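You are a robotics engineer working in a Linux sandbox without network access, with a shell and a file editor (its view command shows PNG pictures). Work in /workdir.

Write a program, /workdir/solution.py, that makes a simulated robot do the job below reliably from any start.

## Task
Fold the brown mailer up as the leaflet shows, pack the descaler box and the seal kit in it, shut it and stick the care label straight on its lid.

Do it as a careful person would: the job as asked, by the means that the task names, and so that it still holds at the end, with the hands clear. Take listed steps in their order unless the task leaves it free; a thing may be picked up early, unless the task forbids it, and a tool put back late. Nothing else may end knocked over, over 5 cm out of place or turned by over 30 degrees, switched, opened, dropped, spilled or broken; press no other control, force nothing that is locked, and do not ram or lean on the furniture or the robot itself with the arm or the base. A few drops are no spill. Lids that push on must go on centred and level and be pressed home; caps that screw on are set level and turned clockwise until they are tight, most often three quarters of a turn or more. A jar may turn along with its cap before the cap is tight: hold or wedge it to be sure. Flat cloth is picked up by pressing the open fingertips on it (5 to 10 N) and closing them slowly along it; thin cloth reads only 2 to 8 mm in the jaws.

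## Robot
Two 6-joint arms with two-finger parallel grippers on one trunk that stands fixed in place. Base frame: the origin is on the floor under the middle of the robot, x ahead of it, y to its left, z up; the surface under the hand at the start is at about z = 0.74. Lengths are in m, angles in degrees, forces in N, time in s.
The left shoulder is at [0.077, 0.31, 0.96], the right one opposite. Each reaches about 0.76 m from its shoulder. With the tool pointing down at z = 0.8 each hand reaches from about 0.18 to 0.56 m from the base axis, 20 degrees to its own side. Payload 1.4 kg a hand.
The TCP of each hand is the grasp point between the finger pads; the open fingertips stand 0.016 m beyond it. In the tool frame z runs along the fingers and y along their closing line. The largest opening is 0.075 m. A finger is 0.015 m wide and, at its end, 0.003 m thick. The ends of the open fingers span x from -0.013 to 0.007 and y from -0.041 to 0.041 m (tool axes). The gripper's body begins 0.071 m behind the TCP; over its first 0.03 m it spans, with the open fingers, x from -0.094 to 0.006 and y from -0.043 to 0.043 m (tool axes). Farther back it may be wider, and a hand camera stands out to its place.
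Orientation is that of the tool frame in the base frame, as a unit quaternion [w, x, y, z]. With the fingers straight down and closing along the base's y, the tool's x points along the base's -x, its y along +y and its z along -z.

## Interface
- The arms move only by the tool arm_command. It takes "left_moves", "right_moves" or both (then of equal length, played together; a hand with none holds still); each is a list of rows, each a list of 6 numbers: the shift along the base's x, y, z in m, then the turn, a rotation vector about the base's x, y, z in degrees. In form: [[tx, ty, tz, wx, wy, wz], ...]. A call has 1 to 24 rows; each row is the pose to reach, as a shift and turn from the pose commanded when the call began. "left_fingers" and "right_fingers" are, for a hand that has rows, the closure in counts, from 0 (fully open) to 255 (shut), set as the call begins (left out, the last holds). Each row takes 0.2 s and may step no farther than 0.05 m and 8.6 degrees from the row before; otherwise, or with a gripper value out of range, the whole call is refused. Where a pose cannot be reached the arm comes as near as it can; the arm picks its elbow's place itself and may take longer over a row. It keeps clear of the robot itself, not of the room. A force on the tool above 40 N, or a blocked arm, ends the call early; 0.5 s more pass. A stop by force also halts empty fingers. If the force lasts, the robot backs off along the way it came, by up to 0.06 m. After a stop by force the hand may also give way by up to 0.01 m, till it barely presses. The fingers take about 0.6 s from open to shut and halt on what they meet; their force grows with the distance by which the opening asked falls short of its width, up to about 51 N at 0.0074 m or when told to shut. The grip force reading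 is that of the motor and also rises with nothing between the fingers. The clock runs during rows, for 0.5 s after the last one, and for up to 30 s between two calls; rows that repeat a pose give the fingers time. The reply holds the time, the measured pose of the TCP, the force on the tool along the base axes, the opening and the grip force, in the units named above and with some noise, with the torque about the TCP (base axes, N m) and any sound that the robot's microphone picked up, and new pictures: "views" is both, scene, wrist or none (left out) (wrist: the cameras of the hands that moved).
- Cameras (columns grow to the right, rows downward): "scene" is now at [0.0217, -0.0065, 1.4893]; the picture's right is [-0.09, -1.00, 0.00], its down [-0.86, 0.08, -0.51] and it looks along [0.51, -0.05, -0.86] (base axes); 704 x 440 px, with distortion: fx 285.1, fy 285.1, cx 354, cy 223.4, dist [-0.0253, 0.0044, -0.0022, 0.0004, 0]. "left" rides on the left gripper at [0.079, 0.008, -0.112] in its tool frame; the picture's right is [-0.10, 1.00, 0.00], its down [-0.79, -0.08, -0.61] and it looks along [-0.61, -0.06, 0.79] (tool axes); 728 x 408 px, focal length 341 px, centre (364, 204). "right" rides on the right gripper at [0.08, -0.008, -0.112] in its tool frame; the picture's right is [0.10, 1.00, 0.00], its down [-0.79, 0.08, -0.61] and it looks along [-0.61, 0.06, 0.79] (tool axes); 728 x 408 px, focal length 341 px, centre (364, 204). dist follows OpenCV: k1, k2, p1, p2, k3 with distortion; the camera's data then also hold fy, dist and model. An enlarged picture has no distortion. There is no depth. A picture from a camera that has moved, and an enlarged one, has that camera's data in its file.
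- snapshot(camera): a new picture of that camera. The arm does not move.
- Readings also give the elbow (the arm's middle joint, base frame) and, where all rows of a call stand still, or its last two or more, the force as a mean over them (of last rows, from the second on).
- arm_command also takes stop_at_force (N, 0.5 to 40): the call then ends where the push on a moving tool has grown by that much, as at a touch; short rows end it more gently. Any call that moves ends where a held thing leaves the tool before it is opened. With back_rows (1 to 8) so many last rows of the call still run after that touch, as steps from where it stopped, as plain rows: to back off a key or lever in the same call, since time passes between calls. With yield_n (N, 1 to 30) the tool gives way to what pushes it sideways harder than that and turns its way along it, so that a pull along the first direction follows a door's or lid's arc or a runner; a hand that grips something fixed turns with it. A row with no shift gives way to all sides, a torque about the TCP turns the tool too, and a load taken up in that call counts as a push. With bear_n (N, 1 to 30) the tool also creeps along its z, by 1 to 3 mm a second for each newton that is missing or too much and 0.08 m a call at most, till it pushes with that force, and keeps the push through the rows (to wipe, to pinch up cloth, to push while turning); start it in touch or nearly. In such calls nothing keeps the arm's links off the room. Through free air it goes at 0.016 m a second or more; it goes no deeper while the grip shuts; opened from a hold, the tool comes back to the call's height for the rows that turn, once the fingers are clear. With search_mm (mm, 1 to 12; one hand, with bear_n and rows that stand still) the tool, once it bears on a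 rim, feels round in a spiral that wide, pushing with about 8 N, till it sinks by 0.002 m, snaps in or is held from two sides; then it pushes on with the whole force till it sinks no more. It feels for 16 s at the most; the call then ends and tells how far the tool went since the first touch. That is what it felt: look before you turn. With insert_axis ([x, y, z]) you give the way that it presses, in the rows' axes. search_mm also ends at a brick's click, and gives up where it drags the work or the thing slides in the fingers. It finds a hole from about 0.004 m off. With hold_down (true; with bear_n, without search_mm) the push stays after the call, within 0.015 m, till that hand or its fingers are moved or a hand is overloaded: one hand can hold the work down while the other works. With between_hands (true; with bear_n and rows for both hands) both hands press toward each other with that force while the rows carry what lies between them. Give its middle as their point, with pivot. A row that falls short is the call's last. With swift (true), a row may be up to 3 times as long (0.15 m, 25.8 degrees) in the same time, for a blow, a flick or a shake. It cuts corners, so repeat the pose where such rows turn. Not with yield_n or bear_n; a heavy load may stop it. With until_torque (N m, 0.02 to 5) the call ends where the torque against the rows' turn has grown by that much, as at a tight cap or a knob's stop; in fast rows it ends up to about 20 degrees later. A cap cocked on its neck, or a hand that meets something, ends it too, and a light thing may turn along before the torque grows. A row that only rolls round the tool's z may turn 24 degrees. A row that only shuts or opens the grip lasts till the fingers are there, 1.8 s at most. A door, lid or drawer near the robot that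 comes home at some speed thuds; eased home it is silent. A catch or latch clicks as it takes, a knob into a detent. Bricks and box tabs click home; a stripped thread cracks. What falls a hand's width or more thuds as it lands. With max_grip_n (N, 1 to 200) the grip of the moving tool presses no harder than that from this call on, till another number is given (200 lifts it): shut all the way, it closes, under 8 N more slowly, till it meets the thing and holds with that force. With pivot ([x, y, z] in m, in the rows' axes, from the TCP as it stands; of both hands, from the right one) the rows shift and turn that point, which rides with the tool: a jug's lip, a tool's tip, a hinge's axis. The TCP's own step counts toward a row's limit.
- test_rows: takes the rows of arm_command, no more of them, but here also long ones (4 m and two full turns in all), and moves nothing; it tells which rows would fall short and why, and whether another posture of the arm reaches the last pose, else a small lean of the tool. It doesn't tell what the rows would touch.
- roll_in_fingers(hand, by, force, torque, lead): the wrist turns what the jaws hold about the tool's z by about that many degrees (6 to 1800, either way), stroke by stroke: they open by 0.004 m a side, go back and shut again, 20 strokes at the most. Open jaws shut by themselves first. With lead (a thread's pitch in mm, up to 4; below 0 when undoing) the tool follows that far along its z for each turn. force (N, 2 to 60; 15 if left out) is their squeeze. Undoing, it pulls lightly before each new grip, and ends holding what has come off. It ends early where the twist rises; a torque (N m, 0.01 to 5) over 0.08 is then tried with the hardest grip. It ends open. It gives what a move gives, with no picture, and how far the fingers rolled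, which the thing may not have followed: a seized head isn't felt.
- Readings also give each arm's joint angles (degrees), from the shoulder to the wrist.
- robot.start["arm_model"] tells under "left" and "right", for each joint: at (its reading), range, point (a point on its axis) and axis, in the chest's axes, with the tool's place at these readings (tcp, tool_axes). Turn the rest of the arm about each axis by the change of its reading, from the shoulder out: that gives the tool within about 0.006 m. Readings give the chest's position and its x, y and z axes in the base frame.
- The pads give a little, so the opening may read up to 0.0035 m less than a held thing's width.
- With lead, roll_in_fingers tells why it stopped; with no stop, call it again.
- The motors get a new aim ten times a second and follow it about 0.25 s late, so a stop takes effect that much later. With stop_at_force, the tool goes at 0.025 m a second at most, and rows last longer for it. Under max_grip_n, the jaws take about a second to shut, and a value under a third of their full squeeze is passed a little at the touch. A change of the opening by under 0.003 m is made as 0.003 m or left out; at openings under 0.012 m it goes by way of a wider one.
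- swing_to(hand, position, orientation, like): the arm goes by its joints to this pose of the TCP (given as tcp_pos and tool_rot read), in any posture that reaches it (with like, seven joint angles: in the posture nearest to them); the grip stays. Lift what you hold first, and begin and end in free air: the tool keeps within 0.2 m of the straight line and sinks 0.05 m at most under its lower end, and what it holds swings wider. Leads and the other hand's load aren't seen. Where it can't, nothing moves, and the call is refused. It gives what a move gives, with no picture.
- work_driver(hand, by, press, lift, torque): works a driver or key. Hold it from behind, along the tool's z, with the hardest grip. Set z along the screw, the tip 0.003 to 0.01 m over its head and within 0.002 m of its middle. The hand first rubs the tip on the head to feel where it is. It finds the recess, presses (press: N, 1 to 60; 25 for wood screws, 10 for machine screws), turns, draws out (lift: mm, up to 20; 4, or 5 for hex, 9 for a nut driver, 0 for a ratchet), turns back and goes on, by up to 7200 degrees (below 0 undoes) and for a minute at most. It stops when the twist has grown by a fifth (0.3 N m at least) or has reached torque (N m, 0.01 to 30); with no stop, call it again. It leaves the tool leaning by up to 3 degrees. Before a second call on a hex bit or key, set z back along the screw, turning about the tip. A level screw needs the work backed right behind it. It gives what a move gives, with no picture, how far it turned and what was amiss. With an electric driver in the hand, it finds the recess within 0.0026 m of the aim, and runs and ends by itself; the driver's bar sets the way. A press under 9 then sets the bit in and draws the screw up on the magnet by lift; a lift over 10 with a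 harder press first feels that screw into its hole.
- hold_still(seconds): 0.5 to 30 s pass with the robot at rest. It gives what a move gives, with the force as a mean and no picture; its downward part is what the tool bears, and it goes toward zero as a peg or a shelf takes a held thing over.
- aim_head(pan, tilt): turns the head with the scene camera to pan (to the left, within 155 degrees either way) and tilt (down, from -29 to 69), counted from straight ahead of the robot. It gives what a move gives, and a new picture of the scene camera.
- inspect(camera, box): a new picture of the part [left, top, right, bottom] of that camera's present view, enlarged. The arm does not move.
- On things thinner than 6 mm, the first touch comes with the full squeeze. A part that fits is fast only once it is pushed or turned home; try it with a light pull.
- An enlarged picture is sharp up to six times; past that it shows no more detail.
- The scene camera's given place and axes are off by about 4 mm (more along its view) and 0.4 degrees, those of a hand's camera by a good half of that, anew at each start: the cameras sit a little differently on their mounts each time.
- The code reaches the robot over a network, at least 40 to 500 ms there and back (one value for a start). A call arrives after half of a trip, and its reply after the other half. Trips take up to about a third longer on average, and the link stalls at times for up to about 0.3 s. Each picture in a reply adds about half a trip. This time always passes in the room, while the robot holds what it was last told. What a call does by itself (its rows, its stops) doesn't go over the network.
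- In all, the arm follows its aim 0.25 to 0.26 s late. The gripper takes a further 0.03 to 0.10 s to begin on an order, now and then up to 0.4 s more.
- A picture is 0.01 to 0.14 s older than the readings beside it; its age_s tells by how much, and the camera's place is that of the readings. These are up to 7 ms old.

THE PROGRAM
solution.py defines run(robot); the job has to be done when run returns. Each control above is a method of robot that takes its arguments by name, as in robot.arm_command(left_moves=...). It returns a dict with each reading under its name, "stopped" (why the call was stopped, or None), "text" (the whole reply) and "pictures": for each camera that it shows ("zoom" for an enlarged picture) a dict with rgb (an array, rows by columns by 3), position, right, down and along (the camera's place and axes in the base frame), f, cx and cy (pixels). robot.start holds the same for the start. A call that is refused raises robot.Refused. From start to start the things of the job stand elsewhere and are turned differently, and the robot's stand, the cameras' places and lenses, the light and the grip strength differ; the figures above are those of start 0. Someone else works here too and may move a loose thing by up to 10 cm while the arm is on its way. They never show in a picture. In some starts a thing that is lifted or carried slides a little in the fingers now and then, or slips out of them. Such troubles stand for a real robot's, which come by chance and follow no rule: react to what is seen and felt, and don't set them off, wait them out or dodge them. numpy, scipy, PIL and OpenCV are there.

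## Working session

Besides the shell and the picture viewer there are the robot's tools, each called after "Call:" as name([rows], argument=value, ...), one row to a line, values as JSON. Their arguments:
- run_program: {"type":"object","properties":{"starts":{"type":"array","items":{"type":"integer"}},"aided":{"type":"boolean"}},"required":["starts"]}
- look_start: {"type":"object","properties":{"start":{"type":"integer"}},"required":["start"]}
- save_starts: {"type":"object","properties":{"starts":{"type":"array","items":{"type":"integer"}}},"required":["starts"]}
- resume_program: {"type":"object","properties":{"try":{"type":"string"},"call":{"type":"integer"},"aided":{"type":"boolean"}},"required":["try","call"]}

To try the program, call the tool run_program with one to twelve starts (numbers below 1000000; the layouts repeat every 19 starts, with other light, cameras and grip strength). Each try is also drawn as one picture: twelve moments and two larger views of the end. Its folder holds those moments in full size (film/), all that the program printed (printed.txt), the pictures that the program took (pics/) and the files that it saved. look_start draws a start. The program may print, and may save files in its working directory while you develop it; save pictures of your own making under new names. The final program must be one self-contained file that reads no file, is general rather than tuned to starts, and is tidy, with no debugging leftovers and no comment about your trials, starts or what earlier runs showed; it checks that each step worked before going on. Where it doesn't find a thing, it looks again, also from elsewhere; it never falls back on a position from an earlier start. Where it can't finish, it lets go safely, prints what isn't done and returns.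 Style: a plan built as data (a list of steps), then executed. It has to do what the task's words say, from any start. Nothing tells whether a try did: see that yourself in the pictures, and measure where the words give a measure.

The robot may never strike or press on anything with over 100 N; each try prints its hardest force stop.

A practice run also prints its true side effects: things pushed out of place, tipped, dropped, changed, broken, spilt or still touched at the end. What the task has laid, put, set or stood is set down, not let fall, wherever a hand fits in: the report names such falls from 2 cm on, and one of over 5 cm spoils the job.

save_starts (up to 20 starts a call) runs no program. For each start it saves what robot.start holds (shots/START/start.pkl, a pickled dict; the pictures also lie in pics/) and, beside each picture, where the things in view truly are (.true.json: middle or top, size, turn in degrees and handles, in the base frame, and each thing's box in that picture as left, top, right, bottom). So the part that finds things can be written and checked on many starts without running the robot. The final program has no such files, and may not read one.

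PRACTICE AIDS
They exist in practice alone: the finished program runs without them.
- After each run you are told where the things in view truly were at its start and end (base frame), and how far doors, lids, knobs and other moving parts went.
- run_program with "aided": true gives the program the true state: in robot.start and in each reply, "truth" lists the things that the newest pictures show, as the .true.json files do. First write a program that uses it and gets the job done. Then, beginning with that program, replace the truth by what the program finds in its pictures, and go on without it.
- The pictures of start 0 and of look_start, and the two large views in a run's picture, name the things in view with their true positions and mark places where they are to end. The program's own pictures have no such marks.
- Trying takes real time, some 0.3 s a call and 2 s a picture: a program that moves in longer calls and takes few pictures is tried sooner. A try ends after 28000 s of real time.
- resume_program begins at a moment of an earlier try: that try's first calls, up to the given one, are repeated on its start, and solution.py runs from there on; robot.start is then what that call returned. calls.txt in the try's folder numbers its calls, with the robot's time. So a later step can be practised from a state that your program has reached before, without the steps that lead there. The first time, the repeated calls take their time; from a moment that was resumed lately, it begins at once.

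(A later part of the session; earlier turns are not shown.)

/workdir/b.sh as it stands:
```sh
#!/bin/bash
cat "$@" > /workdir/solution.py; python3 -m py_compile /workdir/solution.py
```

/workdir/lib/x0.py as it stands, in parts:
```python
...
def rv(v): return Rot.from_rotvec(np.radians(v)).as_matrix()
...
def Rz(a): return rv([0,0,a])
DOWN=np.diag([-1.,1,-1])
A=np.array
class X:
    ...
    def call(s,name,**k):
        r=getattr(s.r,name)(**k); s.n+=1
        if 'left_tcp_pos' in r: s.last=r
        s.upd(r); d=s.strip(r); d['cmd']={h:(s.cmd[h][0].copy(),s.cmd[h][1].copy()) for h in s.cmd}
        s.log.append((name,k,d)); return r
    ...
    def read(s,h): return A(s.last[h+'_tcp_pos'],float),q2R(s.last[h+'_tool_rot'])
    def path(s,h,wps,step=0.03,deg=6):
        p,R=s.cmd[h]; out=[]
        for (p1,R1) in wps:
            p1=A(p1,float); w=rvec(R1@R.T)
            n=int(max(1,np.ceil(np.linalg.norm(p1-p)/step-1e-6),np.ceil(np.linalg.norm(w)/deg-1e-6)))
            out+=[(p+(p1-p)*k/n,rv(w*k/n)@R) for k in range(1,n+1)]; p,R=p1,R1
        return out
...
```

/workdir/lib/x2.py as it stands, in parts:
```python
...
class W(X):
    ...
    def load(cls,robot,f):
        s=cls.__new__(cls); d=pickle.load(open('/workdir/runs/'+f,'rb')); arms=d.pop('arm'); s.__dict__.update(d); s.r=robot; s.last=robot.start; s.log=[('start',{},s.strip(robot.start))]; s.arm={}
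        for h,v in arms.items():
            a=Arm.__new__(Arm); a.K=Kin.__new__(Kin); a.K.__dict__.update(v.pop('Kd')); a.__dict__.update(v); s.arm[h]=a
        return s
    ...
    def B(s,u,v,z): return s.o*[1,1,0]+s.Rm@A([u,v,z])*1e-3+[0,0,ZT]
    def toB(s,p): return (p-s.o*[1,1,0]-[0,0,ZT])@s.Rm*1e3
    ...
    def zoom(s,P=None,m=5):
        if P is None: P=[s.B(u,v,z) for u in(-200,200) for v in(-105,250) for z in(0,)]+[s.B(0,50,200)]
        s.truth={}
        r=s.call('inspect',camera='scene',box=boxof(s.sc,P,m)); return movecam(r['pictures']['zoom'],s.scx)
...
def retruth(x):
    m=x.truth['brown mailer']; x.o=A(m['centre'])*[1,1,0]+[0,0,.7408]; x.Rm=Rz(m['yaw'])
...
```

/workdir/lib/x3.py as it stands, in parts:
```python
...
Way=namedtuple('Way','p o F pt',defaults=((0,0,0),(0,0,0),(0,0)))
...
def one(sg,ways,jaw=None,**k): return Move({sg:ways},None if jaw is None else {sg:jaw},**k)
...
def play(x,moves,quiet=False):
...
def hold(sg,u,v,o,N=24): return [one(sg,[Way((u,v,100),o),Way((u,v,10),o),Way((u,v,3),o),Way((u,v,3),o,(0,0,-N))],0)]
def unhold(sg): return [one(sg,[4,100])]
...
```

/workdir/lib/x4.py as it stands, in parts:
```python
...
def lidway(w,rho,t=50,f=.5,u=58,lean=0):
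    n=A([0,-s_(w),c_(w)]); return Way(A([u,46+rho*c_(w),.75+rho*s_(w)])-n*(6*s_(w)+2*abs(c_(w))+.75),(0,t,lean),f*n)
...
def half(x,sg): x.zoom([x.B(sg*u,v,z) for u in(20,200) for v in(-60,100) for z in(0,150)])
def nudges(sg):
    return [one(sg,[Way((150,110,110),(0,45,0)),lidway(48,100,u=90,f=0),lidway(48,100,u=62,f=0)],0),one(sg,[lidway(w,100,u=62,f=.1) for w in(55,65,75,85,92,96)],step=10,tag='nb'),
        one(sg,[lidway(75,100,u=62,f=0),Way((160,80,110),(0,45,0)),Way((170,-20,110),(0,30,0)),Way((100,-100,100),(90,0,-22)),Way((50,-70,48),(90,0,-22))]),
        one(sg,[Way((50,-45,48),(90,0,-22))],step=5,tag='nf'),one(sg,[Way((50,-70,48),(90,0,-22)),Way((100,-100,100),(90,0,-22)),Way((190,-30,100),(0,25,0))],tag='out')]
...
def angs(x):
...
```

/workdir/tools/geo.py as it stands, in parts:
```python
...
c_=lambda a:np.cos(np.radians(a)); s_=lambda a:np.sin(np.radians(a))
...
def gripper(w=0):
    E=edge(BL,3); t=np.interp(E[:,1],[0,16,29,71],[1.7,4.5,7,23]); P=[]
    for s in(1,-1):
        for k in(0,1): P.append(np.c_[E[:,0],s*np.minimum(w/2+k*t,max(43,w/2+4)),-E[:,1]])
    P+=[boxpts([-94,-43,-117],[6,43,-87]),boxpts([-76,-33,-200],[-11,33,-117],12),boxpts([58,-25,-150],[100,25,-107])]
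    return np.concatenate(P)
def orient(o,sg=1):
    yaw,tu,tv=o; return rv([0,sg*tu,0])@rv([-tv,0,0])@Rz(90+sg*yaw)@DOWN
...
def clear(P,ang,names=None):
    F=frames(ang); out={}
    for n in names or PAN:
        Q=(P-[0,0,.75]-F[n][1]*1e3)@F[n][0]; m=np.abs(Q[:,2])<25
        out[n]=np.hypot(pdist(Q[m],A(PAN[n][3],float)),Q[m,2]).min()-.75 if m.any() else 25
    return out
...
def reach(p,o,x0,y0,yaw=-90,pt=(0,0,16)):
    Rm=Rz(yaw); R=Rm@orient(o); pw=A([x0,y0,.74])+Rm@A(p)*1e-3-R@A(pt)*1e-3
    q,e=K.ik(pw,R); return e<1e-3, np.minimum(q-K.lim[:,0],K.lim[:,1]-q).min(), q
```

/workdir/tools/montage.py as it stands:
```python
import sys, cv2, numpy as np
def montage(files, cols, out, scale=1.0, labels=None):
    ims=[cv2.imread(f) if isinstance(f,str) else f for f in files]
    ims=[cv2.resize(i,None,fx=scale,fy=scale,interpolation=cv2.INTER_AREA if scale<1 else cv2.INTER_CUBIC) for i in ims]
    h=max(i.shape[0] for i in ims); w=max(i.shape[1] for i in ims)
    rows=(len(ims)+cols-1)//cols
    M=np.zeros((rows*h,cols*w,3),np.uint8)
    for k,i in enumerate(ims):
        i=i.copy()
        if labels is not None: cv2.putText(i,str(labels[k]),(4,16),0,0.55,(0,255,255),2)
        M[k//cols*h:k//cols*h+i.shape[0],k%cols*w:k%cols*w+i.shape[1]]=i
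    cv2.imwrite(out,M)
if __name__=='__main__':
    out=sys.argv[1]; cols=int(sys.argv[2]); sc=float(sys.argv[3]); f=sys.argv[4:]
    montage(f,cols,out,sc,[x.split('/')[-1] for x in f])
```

Call:
resume_program(try="043_start14", call=120, aided=true)

```text
start 14: the program ran to its end; ended at 336 s after 13 calls; force stops 0; side effects: none; picture: runs/044_start14/film.png
truly, at the start (base frame, m): brown mailer middle [0.319, -0.082, 0.741], turned -91.0 degrees; descaler box middle [0.352, 0.183, 0.757], turned -109.0 degrees; brown mailer inside top [0.323, -0.082, 0.742], turned -91.0 degrees; seal kit middle [0.433, 0.159, 0.757], turned -104.0 degrees; care label middle [0.389, -0.513, 0.815], turned -55.0 degrees; brown mailer right inner wall middle [0.316, -0.253, 0.741], turned to -0.0 degrees (shut 90.0, open 0.0); brown mailer right wall top middle [0.316, -0.223, 0.741], turned to -0.0 degrees (shut 90.0, open 0.0); brown mailer right outer wall middle [0.317, -0.192, 0.741], turned to -0.0 degrees (shut 90.0, open 0.0); brown mailer right front ear middle [0.244, -0.178, 0.741], turned to -0.0 degrees (shut 90.0, open 0.0); brown mailer right back ear middle [0.39, -0.181, 0.741], turned to 0.0 degrees (shut 90.0, open 0.0); trim ring middle [0.481, 0.39, 0.758], turned -90.0 degrees; trim ring middle [0.481, 0.32, 0.758], turned -90.0 degrees; brown mailer right lid wing middle [0.467, -0.178, 0.741], turned to 0.0 degrees (shut 90.0, open 0.0); brown mailer front wall middle [0.245, -0.08, 0.741], turned to 0.0 degrees (shut 90.0, open 0.0); brown mailer back wall middle [0.394, -0.083, 0.741], turned to -0.0 degrees (shut 90.0, open 0.0); panel dial middle [0.529, 0.39, 0.756], turned -90.0 degrees
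truly, at the end (base frame, m): brown mailer middle [0.374, -0.102, 0.741], turned -92.0 degrees; descaler box middle [0.36, 0.195, 0.757], turned -100.0 degrees; brown mailer inside top [0.378, -0.102, 0.742], turned -92.0 degrees; seal kit middle [0.442, 0.183, 0.757], turned -96.0 degrees; care label middle [0.389, -0.513, 0.815], turned -55.0 degrees; brown mailer left outer wall middle [0.379, 0.008, 0.741], turned to 0.0 degrees (shut 90.0, open 0.0); brown mailer left wall top middle [0.38, 0.039, 0.741], turned to 1.0 degrees (shut 90.0, open 0.0); brown mailer left front ear middle [0.327, -0.002, 0.768], turned to -11.4 degrees (shut 90.0, open 0.0); brown mailer left back ear middle [0.436, -0.006, 0.766], turned to -8.5 degrees (shut 90.0, open 0.0); brown mailer left inner wall middle [0.381, 0.07, 0.742], turned to 0.0 degrees (shut 90.0, open 0.0); brown mailer front wall middle [0.327, -0.1, 0.77], turned to 86.9 degrees (shut 90.0, open 0.0); brown mailer back wall middle [0.43, -0.104, 0.769], turned to 71.3 degrees (shut 90.0, open 0.0); brown mailer left lid wing middle [0.457, -0.011, 0.839], turned to 0.1 degrees (shut 90.0, open 0.0); brown mailer lid middle [0.453, -0.105, 0.839], turned to 0.5 degrees (shut 90.0, open 0.0); brown mailer right inner wall middle [0.372, -0.178, 0.771], turned to 95.7 degrees (shut 90.0, open 0.0); brown mailer right front ear middle [0.344, -0.18, 0.769], turned to 89.3 degrees (shut 90.0, open 0.0)
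truly, parts that move: brown mailer right inner wall turns from 90 (shut) to 0 (open) degrees: -0 at the start, -0 to 102.4 on the way, 95.7 at the end; brown mailer right wall top turns from 90 (shut) to 0 (open) degrees: -0 at the start, -0 to 93.9 on the way, 83.6 at the end; brown mailer right outer wall turns from 90 (shut) to 0 (open) degrees: -0 at the start, -1.7 to 90.6 on the way, 89.5 at the end; brown mailer right front ear turns from 90 (shut) to 0 (open) degrees: -0 at the start, -0 to 98.3 on the way, 89.3 at the end; brown mailer right back ear turns from 90 (shut) to 0 (open) degrees: 0 at the start, 0 to 90.6 on the way, 89.2 at the end; brown mailer right lid wing turns from 90 (shut) to 0 (open) degrees: 0 at the start, 0 to 26.9 on the way, 26.6 at the end; brown mailer front wall turns from 90 (shut) to 0 (open) degrees: 0 at the start, 0 to 88 on the way, 86.9 at the end; brown mailer back wall turns from 90 (shut) to 0 (open) degrees: -0 at the start, -0 to 90.6 on the way, 71.3 at the end
#122 32 r[84 -2 30]e[1 2 3] front=88 back=71 feR=97 beR=90 outR=90 topR=94 inR=50
#123 22 r[84 -2 22]e[1 2 2] front=88 back=71 feR=94 beR=90 outR=90 topR=94 inR=66
  !! 124 stopped in row 1 (right hand): the held thing left the tool; the commanded pose is now the []
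#124 13 r[85 -3 17]e[2 1 3] front=88 back=71 feR=89 beR=89 outR=89 topR=76 inR=97
#125 u71 r[74 -2 14]e[3 2 2] front=88 back=71 feR=90 beR=90 outR=90 topR=76 inR=97 @[3 1 1] 1 t0
#126 u73 r[77 -2 14]e[4 2 2] front=88 back=71 feR=89 beR=89 outR=90 topR=77 inR=102
#127 u75 r[84 -6 11]e[ 9 -2 -1] front=88 back=71 feR=90 beR=90 outR=90 topR=80 inR=100 @[ 8 -2  1] 1 t0
#128 u76 r[87 -5  8]e[11 -1 -1] front=88 back=71 feR=90 beR=90 outR=90 topR=82 inR=98 @[ 9 -2  1] 1 t0
#129 u77 r[88 -5  8]e[11 -1  1] front=87 back=71 feR=90 beR=90 outR=90 topR=84 inR=96 @[ 9 -1  1] 1 t0
#130 open r[90 -4 13]e[0 0 1] front=87 back=71 feR=89 beR=89 outR=90 topR=84 inR=96 @[ 6 -1  1] 1 t0
#131 up r[ 79  -4 101]e[1 0 1] front=87 back=71 feR=89 beR=89 outR=90 topR=84 inR=96 @[ 5 -1  1] 1 t0
front=87 back=71 feR=89 outR=90 inR=96 @[ 5 -1  1] 1 t0
end call 133 real 14
```

```bash
cd /workdir && python3 - <<'E'
import pickle
L=pickle.load(open('/workdir/runs/044_start14/log.pkl','rb'))
for i,(n,k,d) in enumerate(L):
    print(i,[ (k,d[k]) for k in d if not k.startswith(('left','right','chest','head','t','cmd','pic'))], d.get('right_grip_width'),d.get('right_grasp_force'),[l for l in d['text'].split('\n') if 'click' in l or 'sound' in l or 'hear' in l], [(t['name'][19:],t['now']) for t in d['truth'] if 'right' in t['name'] and 'wall' in t['name']])
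E
python3 tools/montage.py scratch/a.png 1 1.3 $(ls runs/044_start14/pics/*zoom.png | tail -1)
```

```text
0 [('stopped', None), ('4.00 times; it has an f, cx and cy of its own', ''), ('arm_model', {'left': {'at': [-23.94, 6.55, 0.0, 103.41, 70.3, 90.6, -23.89], 'range': [[-148.0, 173.0], [-88.0, 118.0], [0.0, 0.0], [2.0, 175.0], [-88.0, 88.0], [2.0, 178.0], [-118.0, 118.0]], 'point': [[0.06, 0.3, -0.0409], [0.0783, 0.3081, 0.0], [0.0783, 0.3081, 0.0], [0.1058, 0.3203, 0.2623], [0.335, 0.4221, 0.235], [0.3708, 0.438, 0.1608], [0.3344, 0.4222, 0.1257]], 'axis': [[0.0, 0.0, -1.0], [-0.4058, 0.9139, 0.0], [0.0, 0.0, 0.0], [-0.4058, 0.9139, 0.0], [-0.4058, 0.9139, 0.0], [0.9139, 0.4058, -0.0047], [0.0085, -0.0076, 0.9999]], 'slides': [False, False, False, False, False, False, False], 'tcp': [0.2893, 0.4232, -0.0049], 'tool_axes': [[-1.0, -0.0009, 0.0085], [-0.0009, 1.0, 0.0076], [-0.0085, 0.0076, -0.9999]]}, 'right': {'at': [10.09, 5.14, 0.0, 99.69, 74.84, 89.71, 10.2], 'range': [[-148.0, 173.0], [-88.0, 118.0], [0.0, 0.0], [2.0, 175.0], [-88.0, 88.0], [2.0, 178.0], [-118.0, 118.0]], 'point': [[0.06, -0.3, -0.0409], [0.0797, -0.2965, 0.0], [0.0797, -0.2965, 0.0], [0.103, -0.2923, 0.2629], [0.3513, -0.2482, 0.2583], [0.3906, -0.2412, 0.1845], [0.3519, -0.2479, 0.149]], 'axis': [[0.0, 0.0, 1.0], [-0.1752, 0.9845, 0.0], [0.0, 0.0, 0.0], [-0.1752, 0.9845, 0.0], [-0.1752, 0.9845, 0.0], [-0.9845, -0.1752, -0.0059], [0.0049, 0.0061, -1.0]], 'slides': [False, False, False, False, False, False, False], 'tcp': [0.3085, -0.247, 0.0177], 'tool_axes': [[-1.0, 0.002, -0.0049], [0.0019, 1.0, 0.0061], [0.0049, 0.0061, -1.0]]}})] 0.0482 0.0 [] [('inner wall', 30.7), ('wall top', 92.8), ('outer wall', 90.4)]
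1 [('stopped', None)] None None [] [('inner wall', 30.7), ('wall top', 92.7), ('outer wall', 90.4)]
2 [('stopped', None)] 0.0311 0.9 [] [('inner wall', 50.1), ('outer wall', 90.5), ('wall top', 93.5)]
3 [('stopped', None)] 0.0211 0.5 [] [('inner wall', 66.3), ('outer wall', 90.3), ('wall top', 93.9)]
4 [('stopped', 'stopped in row 1 (right hand): the held thing left the tool; the commanded pose is now the measured one'), ('stopped in row 1 (right hand)', 'the held thing left the tool; the commanded pose is now the measured one')] 0.0132 0.0 [] [('inner wall', 96.6), ('outer wall', 89.3), ('wall top', 76.3)]
5 [('stopped', None)] 0.0132 1.2 [] [('inner wall', 97.2), ('outer wall', 90.1), ('wall top', 76.4)]
6 [('stopped', None)] 0.0125 0.0 [] [('outer wall', 89.6), ('inner wall', 102.4), ('wall top', 76.8)]
7 [('stopped', None)] 0.0127 0.8 [] [('outer wall', 90.3), ('inner wall', 99.9), ('wall top', 80.5)]
8 [('stopped', None)] 0.0129 1.9 [] [('outer wall', 90.4), ('inner wall', 98.4), ('wall top', 82.0)]
9 [('stopped', None)] 0.0139 6.7 [] [('outer wall', 90.4), ('inner wall', 96.4), ('wall top', 84.0)]
10 [('stopped', None)] 0.0238 0.1 [] [('inner wall', 95.7), ('outer wall', 89.5), ('wall top', 83.6)]
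11 [('stopped', None)] 0.0238 0.1 [] [('wall top', 83.6), ('inner wall', 95.7), ('outer wall', 89.5)]
12 [('stopped', None)] 0.0238 0.1 [] [('inner wall', 95.7), ('outer wall', 89.5)]
13 [('stopped', None), ('4.00 times; it has an f, cx and cy of its own', '')] None None [] [('inner wall', 95.7), ('outer wall', 89.5)]
```

View /workdir/scratch/a.png

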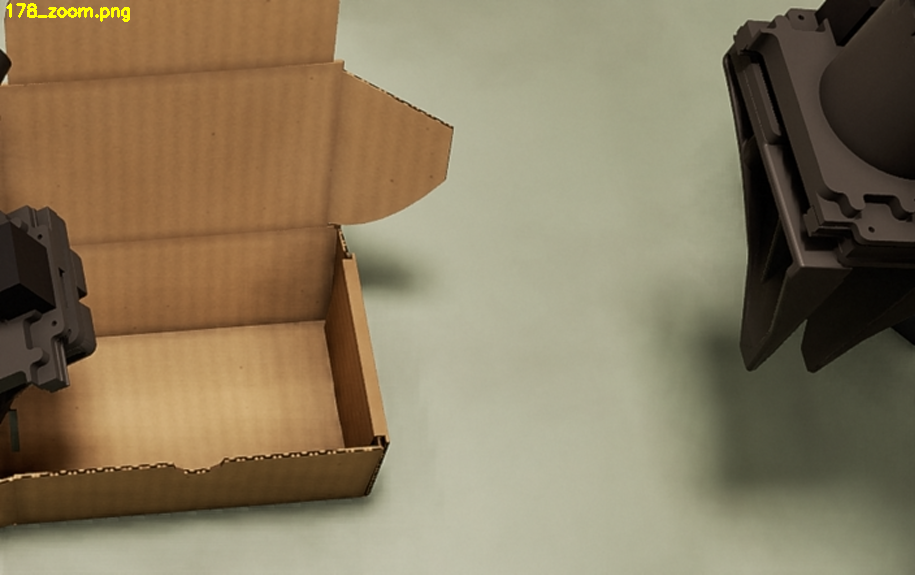

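```bash
cd /workdir && cat > exp/e26.py <<'E'
STATE='044_start14/state_133.pkl'
def main(x):
    x.mute=('feL','beL','wingR'); x.call('snapshot',camera='scene'); retruth(x); o=(90,0,-10)
    M=[one(1,[Way((150,-20,110),(45,10,-10)),Way((78,-5,80),o),Way((78,-5,63),o)],0)]
    M+=[one(1,[Way((78,-5,60),o,(0,0,-N))],hold=3,tag=f'N{N}') for N in(2,5,9,14)]
    M+=[one(1,[Way((78,-5,62),o),90],tag='up'),one(1,[Way((170,-20,110),(0,30,0))])]+nudges(1)[:2]+[one(1,[lidway(60,100,u=62,f=0),Way((160,100,110),(0,45,0))],tag='off')]
    play(x,M); half(x,1); print(angs(x))
E
./b.sh lib/x[0-4].py exp/e26.py
```

```text
(no output)
```

Call:
resume_program(try="044_start14", call=133, aided=true)

```text
start 14: the program ran to its end; ended at 361 s after 12 calls; force stops 0; side effects: cs box left side is still touched; picture: runs/045_start14/film.png
truly, at the start (base frame, m): brown mailer middle [0.319, -0.082, 0.741], turned -91.0 degrees; descaler box middle [0.352, 0.183, 0.757], turned -109.0 degrees; brown mailer inside top [0.323, -0.082, 0.742], turned -91.0 degrees; seal kit middle [0.433, 0.159, 0.757], turned -104.0 degrees; care label middle [0.389, -0.513, 0.815], turned -55.0 degrees; brown mailer right inner wall middle [0.316, -0.253, 0.741], turned to -0.0 degrees (shut 90.0, open 0.0); brown mailer right wall top middle [0.316, -0.223, 0.741], turned to -0.0 degrees (shut 90.0, open 0.0); brown mailer right outer wall middle [0.317, -0.192, 0.741], turned to -0.0 degrees (shut 90.0, open 0.0); brown mailer right front ear middle [0.244, -0.178, 0.741], turned to -0.0 degrees (shut 90.0, open 0.0); brown mailer right back ear middle [0.39, -0.181, 0.741], turned to 0.0 degrees (shut 90.0, open 0.0); trim ring middle [0.481, 0.39, 0.758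], turned -90.0 degrees; trim ring middle [0.481, 0.32, 0.758], turned -90.0 degrees; brown mailer right lid wing middle [0.467, -0.178, 0.741], turned to 0.0 degrees (shut 90.0, open 0.0); brown mailer front wall middle [0.245, -0.08, 0.741], turned to 0.0 degrees (shut 90.0, open 0.0); brown mailer back wall middle [0.394, -0.083, 0.741], turned to -0.0 degrees (shut 90.0, open 0.0); panel dial middle [0.529, 0.39, 0.756], turned -90.0 degrees
truly, at the end (base frame, m): brown mailer middle [0.354, -0.099, 0.741], turned -104.0 degrees; descaler box middle [0.36, 0.195, 0.757], turned -100.0 degrees; brown mailer inside top [0.358, -0.1, 0.742], turned -104.0 degrees; seal kit middle [0.442, 0.183, 0.757], turned -96.0 degrees; care label middle [0.389, -0.513, 0.815], turned -55.0 degrees; brown mailer left outer wall middle [0.381, 0.007, 0.741], turned to -0.0 degrees (shut 90.0, open 0.0); brown mailer left wall top middle [0.389, 0.038, 0.741], turned to 0.8 degrees (shut 90.0, open 0.0); brown mailer left front ear middle [0.329, 0.008, 0.768], turned to -11.4 degrees (shut 90.0, open 0.0); brown mailer left back ear middle [0.434, -0.018, 0.766], turned to -8.7 degrees (shut 90.0, open 0.0); brown mailer left inner wall middle [0.396, 0.067, 0.741], turned to 0.0 degrees (shut 90.0, open 0.0); brown mailer right lid wing middle [0.397, -0.205, 0.842], turned to 26.6 degrees (shut 90.0, open 0.0); brown mailer front wall middle [0.308, -0.088, 0.77], turned to 88.2 degrees (shut 90.0, open 0.0); brown mailer back wall middle [0.407, -0.113, 0.769], turned to 72.2 degrees (shut 90.0, open 0.0); brown mailer left lid wing middle [0.451, -0.027, 0.84], turned to 0.1 degrees (shut 90.0, open 0.0); brown mailer lid middle [0.428, -0.118, 0.839], turned to 1.2 degrees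 (shut 90.0, open 0.0); brown mailer right back ear middle [0.369, -0.184, 0.773], turned to 89.2 degrees (shut 90.0, open 0.0)
truly, parts that move: brown mailer right inner wall turns from 90 (shut) to 0 (open) degrees: -0 at the start, -0 to 102.4 on the way, 88.7 at the end; brown mailer right wall top turns from 90 (shut) to 0 (open) degrees: -0 at the start, -0 to 93.9 on the way, 90.6 at the end; brown mailer right outer wall turns from 90 (shut) to 0 (open) degrees: -0 at the start, -0 to 90.5 on the way, 89.5 at the end; brown mailer right front ear turns from 90 (shut) to 0 (open) degrees: -0 at the start, -0 to 98.3 on the way, 89.4 at the end; brown mailer right back ear turns from 90 (shut) to 0 (open) degrees: 0 at the start, 0 to 89.3 on the way, 89.2 at the end; brown mailer right lid wing turns from 90 (shut) to 0 (open) degrees: 0 at the start, 0 to 26.6 on the way, 26.6 at the end; brown mailer front wall turns from 90 (shut) to 0 (open) degrees: 0 at the start, 0 to 88.2 on the way, 88.2 at the end; brown mailer back wall turns from 90 (shut) to 0 (open) degrees: -0 at the start, -0 to 72.2 on the way, 72.2 at the end
  !! 136  ['heard: click']
#136 N2 r[78 -5 61]e[0 0 1] front=88 back=71 feR=89 beR=89 outR=90 topR=88 inR=91
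#137 N5 r[78 -5 60]e[0 0 0] front=88 back=71 feR=89 beR=89 outR=90 topR=88 inR=91
#138 N9 r[77 -6 59]e[-1 -1 -1] front=88 back=71 feR=89 beR=89 outR=90 topR=90 inR=89
#139 N14 r[77 -6 59]e[-1 -1 -1] front=88 back=71 feR=89 beR=89 outR=90 topR=90 inR=89
#140 up r[79 -5 90]e[1 0 0] front=88 back=71 feR=89 beR=89 outR=90 topR=91 inR=89
#143 nb r[ 62  46 100]e[ 0  3 -1] front=88 back=72 lid=7 beR=89 topR=91 outL=4 @[ -2 -20   6] -12 t4
#144 off r[158  98 108]e[-2 -2 -2] front=88 back=72 beR=89 @[ -2 -20   1] -12 t0
front=88 back=72 beR=89 @[ -2 -20   1] -12 t0
end call 145 real 22
```

```bash
cd /workdir
python3 - <<'E'
import pickle,numpy as np
for run in ('041','043'):
  L=pickle.load(open(f'/workdir/runs/{run}_start14/log.pkl','rb'))
  for i,(n,k,d) in enumerate(L):
    T={t['name']:t for t in d.get('truth') or []}; t=T.get('brown mailer right back ear') or T.get('brown mailer left back ear')
    if t and (run=='041' and i>27 or run=='043' and 6<i<18): print(i,t['name'][13:],t['now'],round(np.degrees(np.arcsin(abs(t['axis'][0])))),t['axis'],end=' | ')
  print()
E
```

```text
28 left back ear -12.2 0 [0.0, 0.0, 1.0] | 29 left back ear -12.2 0 [0.0, 0.0, 1.0] | 30 right back ear -12.2 0 [0.0, 0.0, -1.0] | 31 right back ear 92.8 1 [-0.01, 0.0, -1.0] | 32 right back ear 109.6 20 [-0.35, -0.01, -0.94] | 33 right back ear 125.0 38 [-0.62, -0.01, -0.78] | 34 right back ear 71.0 24 [-0.4, -0.01, -0.92] | 35 left back ear -8.4 24 [0.4, 0.01, 0.92] | 36 right back ear 71.0 24 [-0.4, -0.01, -0.92] | 37 right back ear 71.0 24 [-0.4, -0.01, -0.92] | 38 right back ear 88.8 23 [-0.39, -0.01, -0.92] | 39 right back ear 71.0 23 [-0.39, -0.01, -0.92] | 40 right back ear 71.0 23 [-0.39, -0.01, -0.92] | 
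7 left back ear -8.4 1 [-0.01, 0.01, 1.0] | 8 right back ear 70.9 1 [0.01, -0.01, -1.0] | 9 right back ear 70.9 2 [-0.03, -0.04, -1.0] | 10 right back ear 80.0 19 [-0.32, -0.01, -0.95] | 11 right back ear 87.6 19 [-0.32, 0.01, -0.95] | 12 right back ear 88.8 19 [-0.32, 0.0, -0.95] | 13 right back ear 90.6 19 [-0.32, 0.01, -0.95] | 14 right back ear 90.6 19 [-0.32, 0.01, -0.95] | 15 right back ear 90.6 19 [-0.32, 0.02, -0.95] | 16 right back ear 89.9 19 [-0.32, 0.02, -0.95] | 17 right back ear 89.9 19 [-0.32, 0.02, -0.95] | 
```

```bash
cd /workdir && cat > scratch/ear.py <<'E'
exec(open('/workdir/tools/geo.py').read())
WING=float(sys.argv[1]); G=gripper(0); import itertools
far=np.linalg.norm(G,axis=1)>16
def place(e,o,z,s=1,r=32):
    d=A([c_(e),-s*s_(e),0]); n=A([-s_(e),-s*c_(e),0]); P=G@orient(o).T
    a=P@d+r; h=P[:,2]+z; m=(a>-2)&(a<41.4)&(h<56.5-np.clip(a-17,0,99)*.6); k=(P@n)[m]; i=k.argmax(); hh=h[m][k>k[i]-1].max()
    tip=A([78.4,s*46,z])+r*d-n*(k[i]+.75); return tip,P+tip,hh-z
O=list(itertools.product(range(-60,91,15),range(0,51,10),range(-35,1,7)))
ang=dict(back=91,front=90,feR=-10,feL=-10,wingR=WING,wingL=WING,inR=14)
ES=[(20,24),(45,24),(70,22),(90,20),(110,18),(125,16),(140,14),(152,12),(165,11)]; C=[]; NM=['lid','wingR','back','front','feR','inR']
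for e,z in ES:
    c=[]
    for o in O:
        tip,P,hh=place(e,o,z)
        if hh>10: c.append(1e3); continue
        cl=min(clear(P[far],ang,NM).values())
        c.append(max(0,13-cl)**2+hh+max(0,P[P[:,2]<85,0].max()-225)*.3)
    C.append(c)
C=A(C); RR=[orient(o) for o in O]; T=np.einsum('aij,bij->ab',A(RR),A(RR)); D=np.degrees(np.arccos(np.clip((T-1)/2,-1,1)))
V=C[0]; B=[]
for c in C[1:]:
    M=V[:,None]+D**2*.02; B.append(M.argmin(0)); V=M.min(0)+c
i=V.argmin(); path=[i]
for b in B[::-1]: i=b[i]; path.append(i)
for (e,z),i in zip(ES,path[::-1]):
    tip,P,hh=place(e,O[i],z); cl=clear(P[far],ang,NM)
    print(e,O[i],tip.round(),round(hh),{k:round(v) for k,v in cl.items() if v<18},[(reach(tip,O[i],x,y)[0],round(reach(tip,O[i],x,y)[1])) for x,y in((.35,-.07),(.4,.07))])
E
python3 scratch/ear.py 0 & python3 scratch/ear.py 27 > /tmp/e27; wait; echo; cat /tmp/e27
```

```text
20 (30, 50, -35) [112.  46.  24.] 2 {'wingR': 13, 'inR': 13} [(np.True_, 24), (np.True_, 41)]
45 (30, 50, -35) [106.  28.  24.] 1 {'wingR': 13} [(np.True_, 20), (np.True_, 38)]
70 (30, 50, -35) [93. 17. 22.] -2 {'wingR': 16} [(np.True_, 17), (np.True_, 36)]
90 (45, 50, -35) [81. 14. 20.] 7 {'wingR': 10, 'feR': 10} [(np.True_, 15), (np.True_, 36)]
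110 (90, 50, -28) [71. 15. 18.] 9 {'feR': 11, 'inR': 11} [(np.True_, 16), (np.True_, 41)]
125 (90, 0, -28) [69. 14. 16.] 9 {'front': 10, 'feR': 12} [(np.True_, 40), (np.True_, 66)]
140 (90, 0, -28) [59. 20. 14.] 7 {'front': 13} [(np.True_, 43), (np.True_, 65)]
152 (90, 0, -28) [53. 26. 12.] 5 {'front': 11} [(np.True_, 45), (np.True_, 64)]
165 (90, 0, -28) [48. 34. 11.] 5 {'lid': 12, 'back': 12, 'front': 8} [(np.True_, 48), (np.True_, 63)]

20 (30, 50, -35) [112.  46.  24.] 2 {'inR': 13} [(np.True_, 24), (np.True_, 41)]
45 (30, 50, -35) [106.  28.  24.] 1 {'wingR': 14} [(np.True_, 20), (np.True_, 38)]
70 (15, 50, -35) [95. 18. 22.] -1 {'wingR': 16} [(np.True_, 18), (np.True_, 35)]
90 (0, 50, -35) [83. 14. 20.] -1 {} [(np.True_, 18), (np.True_, 33)]
110 (90, 50, -28) [71. 15. 18.] 9 {'wingR': 9, 'feR': 11, 'inR': 11} [(np.True_, 16), (np.True_, 41)]
125 (90, 0, -28) [69. 14. 16.] 9 {'front': 10, 'feR': 12} [(np.True_, 40), (np.True_, 66)]
140 (90, 0, -28) [59. 20. 14.] 7 {'front': 13} [(np.True_, 43), (np.True_, 65)]
152 (90, 0, -28) [53. 26. 12.] 5 {'front': 11} [(np.True_, 45), (np.True_, 64)]
165 (90, 0, -28) [48. 34. 11.] 5 {'lid': 12, 'wingR': 15, 'back': 12, 'front': 8} [(np.True_, 48), (np.True_, 63)]
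```

```bash
cd /workdir && cat >> lib/x4.py <<'E'
BLADE=A([(a,t*k,-b) for a,b,t in((6.5,0,1.7),(-5.5,0,1.7),(7,8,3.1),(-12.8,8,3.1)) for k in(1,-1)])
def earway2(s,e,o,z,r=32,f=.45):
    d=A([c_(e),-s*s_(e),0]); n=A([-s_(e),-s*c_(e),0]); R=rv([0,o[1],0])@rv([-o[2],0,0])@Rz(90+o[0])@DOWN
    return Way(A([78.4,s*46,z])+r*d-n*((BLADE@R.T@n).max()+.75),o,f*n)
def sweep(sg,s,T,cuts,hold=20):
    T=A(T,float); W=lambda e,**k:(lambda v:earway2(s,e,v[1:4],v[0],**k))([np.interp(e,T[:,0],T[:,i]) for i in range(1,5)])
    M=[one(sg,[W(e,f=.45 if e<150 else .9) for e in np.linspace(a,b,int(np.ceil((b-a)/10))+1)],tag=f'e{b}',hold=hold*(b==cuts[-1])) for a,b in zip(cuts,cuts[1:])]
    return M,W
def backear(sg,T):
    M,W=sweep(sg,1,T,[-12,30,60,90,110,130,150,166]); o=W(0).o; oe=W(166).o
    return [one(sg,[Way((150,75,90),o),Way((150,75,T[0][1]),o),Way((112,72,T[0][1]),o)],0)]+M+[one(sg,[earway2(1,e,oe,z,f=0) for e,z in((150,9),(135,7),(120,6),(105,5))]+[Way((95,0,8),oe),Way((110,-5,40),oe),Way((130,-10,90),oe)],tag='rel')]
E
cat > exp/e27.py <<'E'
STATE='041_start14/c_83.pkl'
def main(x):
    x.mute=('feL','feR','topR','inR','topL'); x.call('snapshot',camera='scene')
    M=[one(1,[Way((170,-60,100),(0,30,0))])]+backear(1,[(0,24,0,42,3),(34,24,0,42,-8),(60,22,0,46,-22),(90,19,10,48,-30),(100,18,45,45,-30),(112,17,80,35,-28),(130,15,90,5,-28),(165,11,90,0,-28)])
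    M+=unhold(-1)+[one(-1,[Way((170,0,110),(0,30,0))])]+hold(1,45,-8,(60,25,-10))
    M+=backear(-1,[(0,24,0,40,5),(34,24,0,40,-5),(68,22,0,45,-25),(85,20,0,48,-28),(102,18,-8,50,-30),(119,16,-18,50,-30),(136,14,-28,50,-30),(165,10,-35,48,-32)])
    play(x,M); x.zoom(); print(angs(x))
E
./b.sh lib/x[0-4].py exp/e27.py
```

```text
(no output)
```

Call:
resume_program(try="041_start14", call=83, aided=true)

```text
start 14: the program ran to its end; ended at 289 s after 24 calls; force stops 0; side effects: none; picture: runs/046_start14/film.png
truly, at the start (base frame, m): brown mailer middle [0.319, -0.082, 0.741], turned -91.0 degrees; descaler box middle [0.352, 0.183, 0.757], turned -109.0 degrees; brown mailer inside top [0.323, -0.082, 0.742], turned -91.0 degrees; seal kit middle [0.433, 0.159, 0.757], turned -104.0 degrees; care label middle [0.389, -0.513, 0.815], turned -55.0 degrees; brown mailer right inner wall middle [0.316, -0.253, 0.741], turned to -0.0 degrees (shut 90.0, open 0.0); brown mailer right wall top middle [0.316, -0.223, 0.741], turned to -0.0 degrees (shut 90.0, open 0.0); brown mailer right outer wall middle [0.317, -0.192, 0.741], turned to -0.0 degrees (shut 90.0, open 0.0); brown mailer right front ear middle [0.244, -0.178, 0.741], turned to -0.0 degrees (shut 90.0, open 0.0); brown mailer right back ear middle [0.39, -0.181, 0.741], turned to 0.0 degrees (shut 90.0, open 0.0); trim ring middle [0.481, 0.39, 0.758], turned -90.0 degrees; trim ring middle [0.481, 0.32, 0.758], turned -90.0 degrees; brown mailer right lid wing middle [0.467, -0.178, 0.741], turned to 0.0 degrees (shut 90.0, open 0.0); brown mailer front wall middle [0.245, -0.08, 0.741], turned to 0.0 degrees (shut 90.0, open 0.0); brown mailer back wall middle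 [0.394, -0.083, 0.741], turned to -0.0 degrees (shut 90.0, open 0.0); panel dial middle [0.529, 0.39, 0.756], turned -90.0 degrees
truly, at the end (base frame, m): brown mailer middle [0.268, -0.068, 0.741], turned -94.0 degrees; descaler box middle [0.366, 0.215, 0.757], turned -97.0 degrees; brown mailer inside top [0.272, -0.069, 0.742], turned -94.0 degrees; seal kit middle [0.448, 0.207, 0.757], turned -93.0 degrees; brown mailer left lid wing middle [0.335, 0.021, 0.843], turned to 1.4 degrees (shut 90.0, open 0.0); brown mailer back wall middle [0.318, -0.072, 0.77], turned to 81.6 degrees (shut 90.0, open 0.0); brown mailer right back ear middle [0.31, -0.169, 0.768], turned to 4.2 degrees (shut 90.0, open 0.0); brown mailer left back ear middle [0.327, 0.026, 0.767], turned to -9.3 degrees (shut 90.0, open 0.0); brown mailer lid middle [0.329, -0.072, 0.843], turned to -0.5 degrees (shut 90.0, open 0.0); brown mailer right lid wing middle [0.315, -0.164, 0.844], turned to 22.1 degrees (shut 90.0, open 0.0); brown mailer right outer wall middle [0.261, -0.178, 0.741], turned to -0.0 degrees (shut 90.0, open 0.0); brown mailer left wall top middle [0.277, 0.073, 0.741], turned to 0.6 degrees (shut 90.0, open 0.0); brown mailer left inner wall middle [0.279, 0.103, 0.742], turned to 0.3 degrees (shut 90.0, open 0.0); brown mailer left outer wall middle [0.275, 0.041, 0.741], turned to 0.2 degrees (shut 90.0, open 0.0); brown mailer right wall top middle [0.258, -0.209, 0.741], turned to 4.1 degrees (shut 90.0, open 0.0); brown mailer left front ear middle [0.221, 0.033, 0.768], turned to -11.5 degrees (shut 90.0, open 0.0)
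truly, parts that move: brown mailer right inner wall turns from 90 (shut) to 0 (open) degrees: -0 at the start, -0 to 10 on the way, 9.4 at the end; brown mailer right wall top turns from 90 (shut) to 0 (open) degrees: -0 at the start, -0 to 7.1 on the way, 4.1 at the end; brown mailer right outer wall turns from 90 (shut) to 0 (open) degrees: -0 at the start, -13.8 to 0.5 on the way, -0 at the end; brown mailer right front ear turns from 90 (shut) to 0 (open) degrees: -0 at the start, -28.4 to -0 on the way, -11.5 at the end; brown mailer right back ear turns from 90 (shut) to 0 (open) degrees: 0 at the start, -28.4 to 24.2 on the way, 4.2 at the end; brown mailer right lid wing turns from 90 (shut) to 0 (open) degrees: 0 at the start, 0 to 53.4 on the way, 22.1 at the end; brown mailer front wall turns from 90 (shut) to 0 (open) degrees: 0 at the start, 0 to 153.9 on the way, 83.6 at the end; brown mailer back wall turns from 90 (shut) to 0 (open) degrees: -0 at the start, -0 to 153.4 on the way, 81.6 at the end
#87 e30 r[110  39  25]e[0 3 1] front=88 back=97 beR=22 wingR=27 beL=-12
#88 e60 r[105  35  27]e[ 5 13  5] front=88 back=106 beR=24 wingR=27 outR=-6 beL=-12
#89 e90 r[93 37 27]e[10 23  8] front=88 back=119 beR=23 wingR=27 outR=-11 beL=-12 outL=3 @[0 0 5] 0 t3
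#90 e110 r[83 38 32]e[10 24 15] front=88 back=125 beR=23 wingR=41 outR=-14 beL=-12 outL=4 @[0 0 6] 0 t4
#91 e130 r[65 26 23]e[ 0 10  8] front=88 back=139 lid=6 wingR=27 beL=-12
#92 e150 r[54 32 18]e[0 7 5] front=88 back=139 lid=7 wingR=27 beL=-12
#93 e166 r[47 39 14]e[-2  5  3] front=88 back=139 lid=8 wingR=27 beL=-12
#94 rel r[130 -10  91]e[0 0 1] front=87 back=127 lid=7 wingR=24 beL=-12 @[ 1 -4  1] -2 t0
#99 e30 l[-108   34   23]e[ 2 -2 -1] front=83 back=96 beR=4 wingR=22 beL=-8 @[-30 -59   1] -20 t0
#100 e60 l[-98  19  22]e[ 2 -3 -1] front=84 back=93 beR=4 wingR=22 beL=-8 @[-27 -78   1] -11 t0
#101 e90 l[-81  12  19]e[ 1 -2  0] back=93 beR=4 wingR=22 beL=-8 @[-25 -88   1] -5 t0
#102 e110 l[-69  17  20]e[2 2 3] back=90 beR=4 wingR=22 beL=-8 @[-18 -93   1] -6 t0
#103 e130 l[-58  24  18]e[1 4 4] front=84 back=82 beR=4 wingR=22 beL=-9 @[  -8 -103    1] -10 t0
#104 e150 l[-52  30  15]e[1 3 3] front=84 back=82 beR=4 wingR=22 beL=-9 @[  -7 -104    1] -10 t0
#105 e166 l[-49  38  12]e[-1  4  2] front=84 back=82 beR=4 wingR=22 beL=-10 @[  -6 -105    1] -10 t0
#106 rel l[-130  -10   90]e[0 0 0] front=84 back=82 beR=4 wingR=22 beL=-9 @[  -6 -112    1] -5 t0
front=84 back=82 beR=4 wingR=22 beL=-9 @[  -6 -112    1] -5 t0
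end call 107 real 45
```

```bash
cd /workdir && cat >> lib/x4.py <<'E'
def backear(sg,T):
    T1=[(0,7,0,40,5),(34,8,0,40,-5),(68,9,0,45,-25),(100,9,0,48,-28)]
    M,W=sweep(sg,1,T1,[-12,60,104],8); o=W(0).o
    M=[one(sg,[Way((150,75,90),o),Way((150,75,12),o),Way((112,72,8),o)],0)]+M+[one(sg,[W(e,f=0) for e in(90,75,60,45,30)],tag='rel1')]
    M2,W=sweep(sg,1,T,[30,70,100,130,150,166]); oe=W(166).o
    return M+M2+[one(sg,[earway2(1,e,oe,z,f=0) for e,z in((150,10),(135,8),(120,7),(105,6))]+[Way((95,0,8),oe),Way((110,-5,40),oe),Way((130,-10,90),oe)],tag='rel')]
_play=play
def play(x,moves):
    for m in moves:
        _play(x,[m]); t=[t for t in x.last.get('truth') or [] if t['name']=='brown mailer']
        if t and np.abs(x.toB(A(t[0]['centre']))[:2]).max()>getattr(x,'slip',12): raise RuntimeError('moved')
E
cat > exp/e27.py <<'E'
STATE='041_start14/c_83.pkl'
def main(x):
    x.mute=('feL','feR','topR','inR','topL'); x.call('snapshot',camera='scene')
    M=[one(1,[Way((170,-60,100),(0,30,0))])]+backear(1,[(34,22,0,42,-12),(60,22,0,46,-24),(90,19,10,48,-30),(100,18,45,45,-30),(112,17,80,35,-28),(130,15,90,5,-28),(165,11,90,0,-28)])
    M+=[one(1,[Way((170,-20,110),(0,30,0))])]+nudges(1)[:2]+[one(1,[lidway(60,100,u=62,f=0),Way((160,100,110),(0,45,0)),Way((170,-20,110),(0,30,0))],tag='off')]
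    M+=unhold(-1)+[one(-1,[Way((170,0,110),(0,30,0))])]+hold(1,45,-8,(80,10,-5))
    M+=backear(-1,[(34,22,0,42,-12),(68,22,0,45,-25),(85,20,0,48,-28),(102,18,-8,50,-30),(119,16,-18,50,-30),(136,14,-28,50,-30),(165,11,-35,48,-32)])
    play(x,M); x.zoom(); print(angs(x))
E
./b.sh lib/x[0-4].py exp/e27.py
```

```text
(no output)
```

Call:
resume_program(try="041_start14", call=83, aided=true)

```text
start 14: the program crashed; ended at 289 s after 20 calls; force stops 0; side effects: cs board was pushed out of place; cs box left front ear is still touched; cs box lid is still touched; cs box flap is still touched; cs box right dust is still touched; picture: runs/047_start14/film.png
truly, at the start (base frame, m): brown mailer middle [0.319, -0.082, 0.741], turned -91.0 degrees; descaler box middle [0.352, 0.183, 0.757], turned -109.0 degrees; brown mailer inside top [0.323, -0.082, 0.742], turned -91.0 degrees; seal kit middle [0.433, 0.159, 0.757], turned -104.0 degrees; care label middle [0.389, -0.513, 0.815], turned -55.0 degrees; brown mailer right inner wall middle [0.316, -0.253, 0.741], turned to -0.0 degrees (shut 90.0, open 0.0); brown mailer right wall top middle [0.316, -0.223, 0.741], turned to -0.0 degrees (shut 90.0, open 0.0); brown mailer right outer wall middle [0.317, -0.192, 0.741], turned to -0.0 degrees (shut 90.0, open 0.0); brown mailer right front ear middle [0.244, -0.178, 0.741], turned to -0.0 degrees (shut 90.0, open 0.0); brown mailer right back ear middle [0.39, -0.181, 0.741], turned to 0.0 degrees (shut 90.0, open 0.0); trim ring middle [0.481, 0.39, 0.758], turned -90.0 degrees; trim ring middle [0.481, 0.32, 0.758], turned -90.0 degrees; brown mailer right lid wing middle [0.467, -0.178, 0.741], turned to 0.0 degrees (shut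 90.0, open 0.0); brown mailer front wall middle [0.245, -0.08, 0.741], turned to 0.0 degrees (shut 90.0, open 0.0); brown mailer back wall middle [0.394, -0.083, 0.741], turned to -0.0 degrees (shut 90.0, open 0.0); panel dial middle [0.529, 0.39, 0.756], turned -90.0 degrees
truly, at the end (base frame, m): brown mailer middle [0.331, 0.011, 0.777], turned -110.0 degrees; descaler box middle [0.357, 0.255, 0.757], turned -100.0 degrees; brown mailer inside top [0.334, 0.01, 0.775], turned -110.0 degrees; seal kit middle [0.439, 0.243, 0.757], turned -96.0 degrees; brown mailer right lid wing middle [0.375, -0.105, 0.786], turned to -13.0 degrees (shut 90.0, open 0.0); brown mailer left front ear middle [0.353, 0.108, 0.837], turned to -12.5 degrees (shut 90.0, open 0.0); brown mailer right back ear middle [0.355, -0.084, 0.76], turned to 81.5 degrees (shut 90.0, open 0.0); brown mailer left outer wall middle [0.37, 0.114, 0.778], turned to 0.5 degrees (shut 90.0, open 0.0); brown mailer lid middle [0.403, -0.016, 0.785], turned to 101.9 degrees (shut 90.0, open 0.0); brown mailer left wall top middle [0.381, 0.144, 0.778], turned to -0.4 degrees (shut 90.0, open 0.0); brown mailer right outer wall middle [0.293, -0.092, 0.778], turned to 1.0 degrees (shut 90.0, open 0.0); brown mailer left lid wing middle [0.436, 0.072, 0.785], turned to -1.3 degrees (shut 90.0, open 0.0); brown mailer back wall middle [0.385, -0.009, 0.741], turned to 52.4 degrees (shut 90.0, open 0.0); brown mailer right wall top middle [0.283, -0.121, 0.778], turned to 4.3 degrees (shut 90.0, open 0.0); brown mailer left inner wall middle [0.391, 0.172, 0.778], turned to -0.5 degrees (shut 90.0, open 0.0); brown mailer front wall middle [0.322, 0.015, 0.836], turned to 78.0 degrees (shut 90.0, open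 0.0)
truly, parts that move: brown mailer right inner wall turns from 90 (shut) to 0 (open) degrees: -0 at the start, -0 to 10 on the way, 9.9 at the end; brown mailer right wall top turns from 90 (shut) to 0 (open) degrees: -0 at the start, -0 to 4.3 on the way, 4.3 at the end; brown mailer right outer wall turns from 90 (shut) to 0 (open) degrees: -0 at the start, -0.1 to 1 on the way, 1 at the end; brown mailer right front ear turns from 90 (shut) to 0 (open) degrees: -0 at the start, -11.5 to -0 on the way, -11.5 at the end; brown mailer right back ear turns from 90 (shut) to 0 (open) degrees: 0 at the start, -12.2 to 162.8 on the way, 81.5 at the end; brown mailer right lid wing turns from 90 (shut) to 0 (open) degrees: 0 at the start, -13.7 to 27.2 on the way, -13 at the end; brown mailer front wall turns from 90 (shut) to 0 (open) degrees: 0 at the start, 0 to 87.9 on the way, 78 at the end; brown mailer back wall turns from 90 (shut) to 0 (open) degrees: -0 at the start, -0 to 92.6 on the way, 52.4 at the end
#87 e60 r[100  23  10]e[0 2 1] front=88 back=89 beR=59 wingR=27 beL=-12
#88 e104 r[74 12  9]e[ 1 -3  0] front=88 back=86 beR=101 wingR=27 beL=-12
#89 rel1 r[109  34   7]e[ 0 -2 -1] front=88 back=78 beR=54 wingR=27 beL=-12
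#90 e70 r[94 17 22]e[-1 -1  1] front=88 back=78 beR=72 wingR=27 beL=-12
#91 e100 r[78 13 18]e[1 0 0] front=88 back=75 beR=98 wingR=27 beL=-12
#92 e130 r[67 14 14]e[ 2 -2 -1] front=88 back=75 beR=122 wingR=27 beL=-12
#93 e150 r[55 24 13]e[1 0 0] front=88 back=75 beR=146 wingR=27 beL=-12
#94 e166 r[49 35 12]e[1 0 1] front=88 back=75 beR=163 wingR=27 beL=-12
#95 rel r[131 -11  91]e[ 1 -1  1] front=81 back=76 beR=94 wingR=27 beL=-12
#98 nb r[ 63  46 100]e[ 1  4 -1] front=81 back=93 lid=4 beR=94 wingR=27 beL=-12
#99 off r[171 -21 109]e[ 1 -1 -1] front=81 back=91 wingR=27 beL=-12
end call 103 real 42
Traceback (most recent call last):
  File "solution.py", line 312, in run
    try: main(x)
         ~~~~^^^
  File "solution.py", line 508, in main
    play(x,M); x.zoom(); print(angs(x))
    ~~~~^^^^^
  File "solution.py", line 500, in play
    if t and np.abs(x.toB(A(t[0]['centre']))[:2]).max()>getattr(x,'slip',12): raise RuntimeError('moved')
                                                                              ^^^^^^^^^^^^^^^^^^^^^^^^^^^
RuntimeError: moved
```

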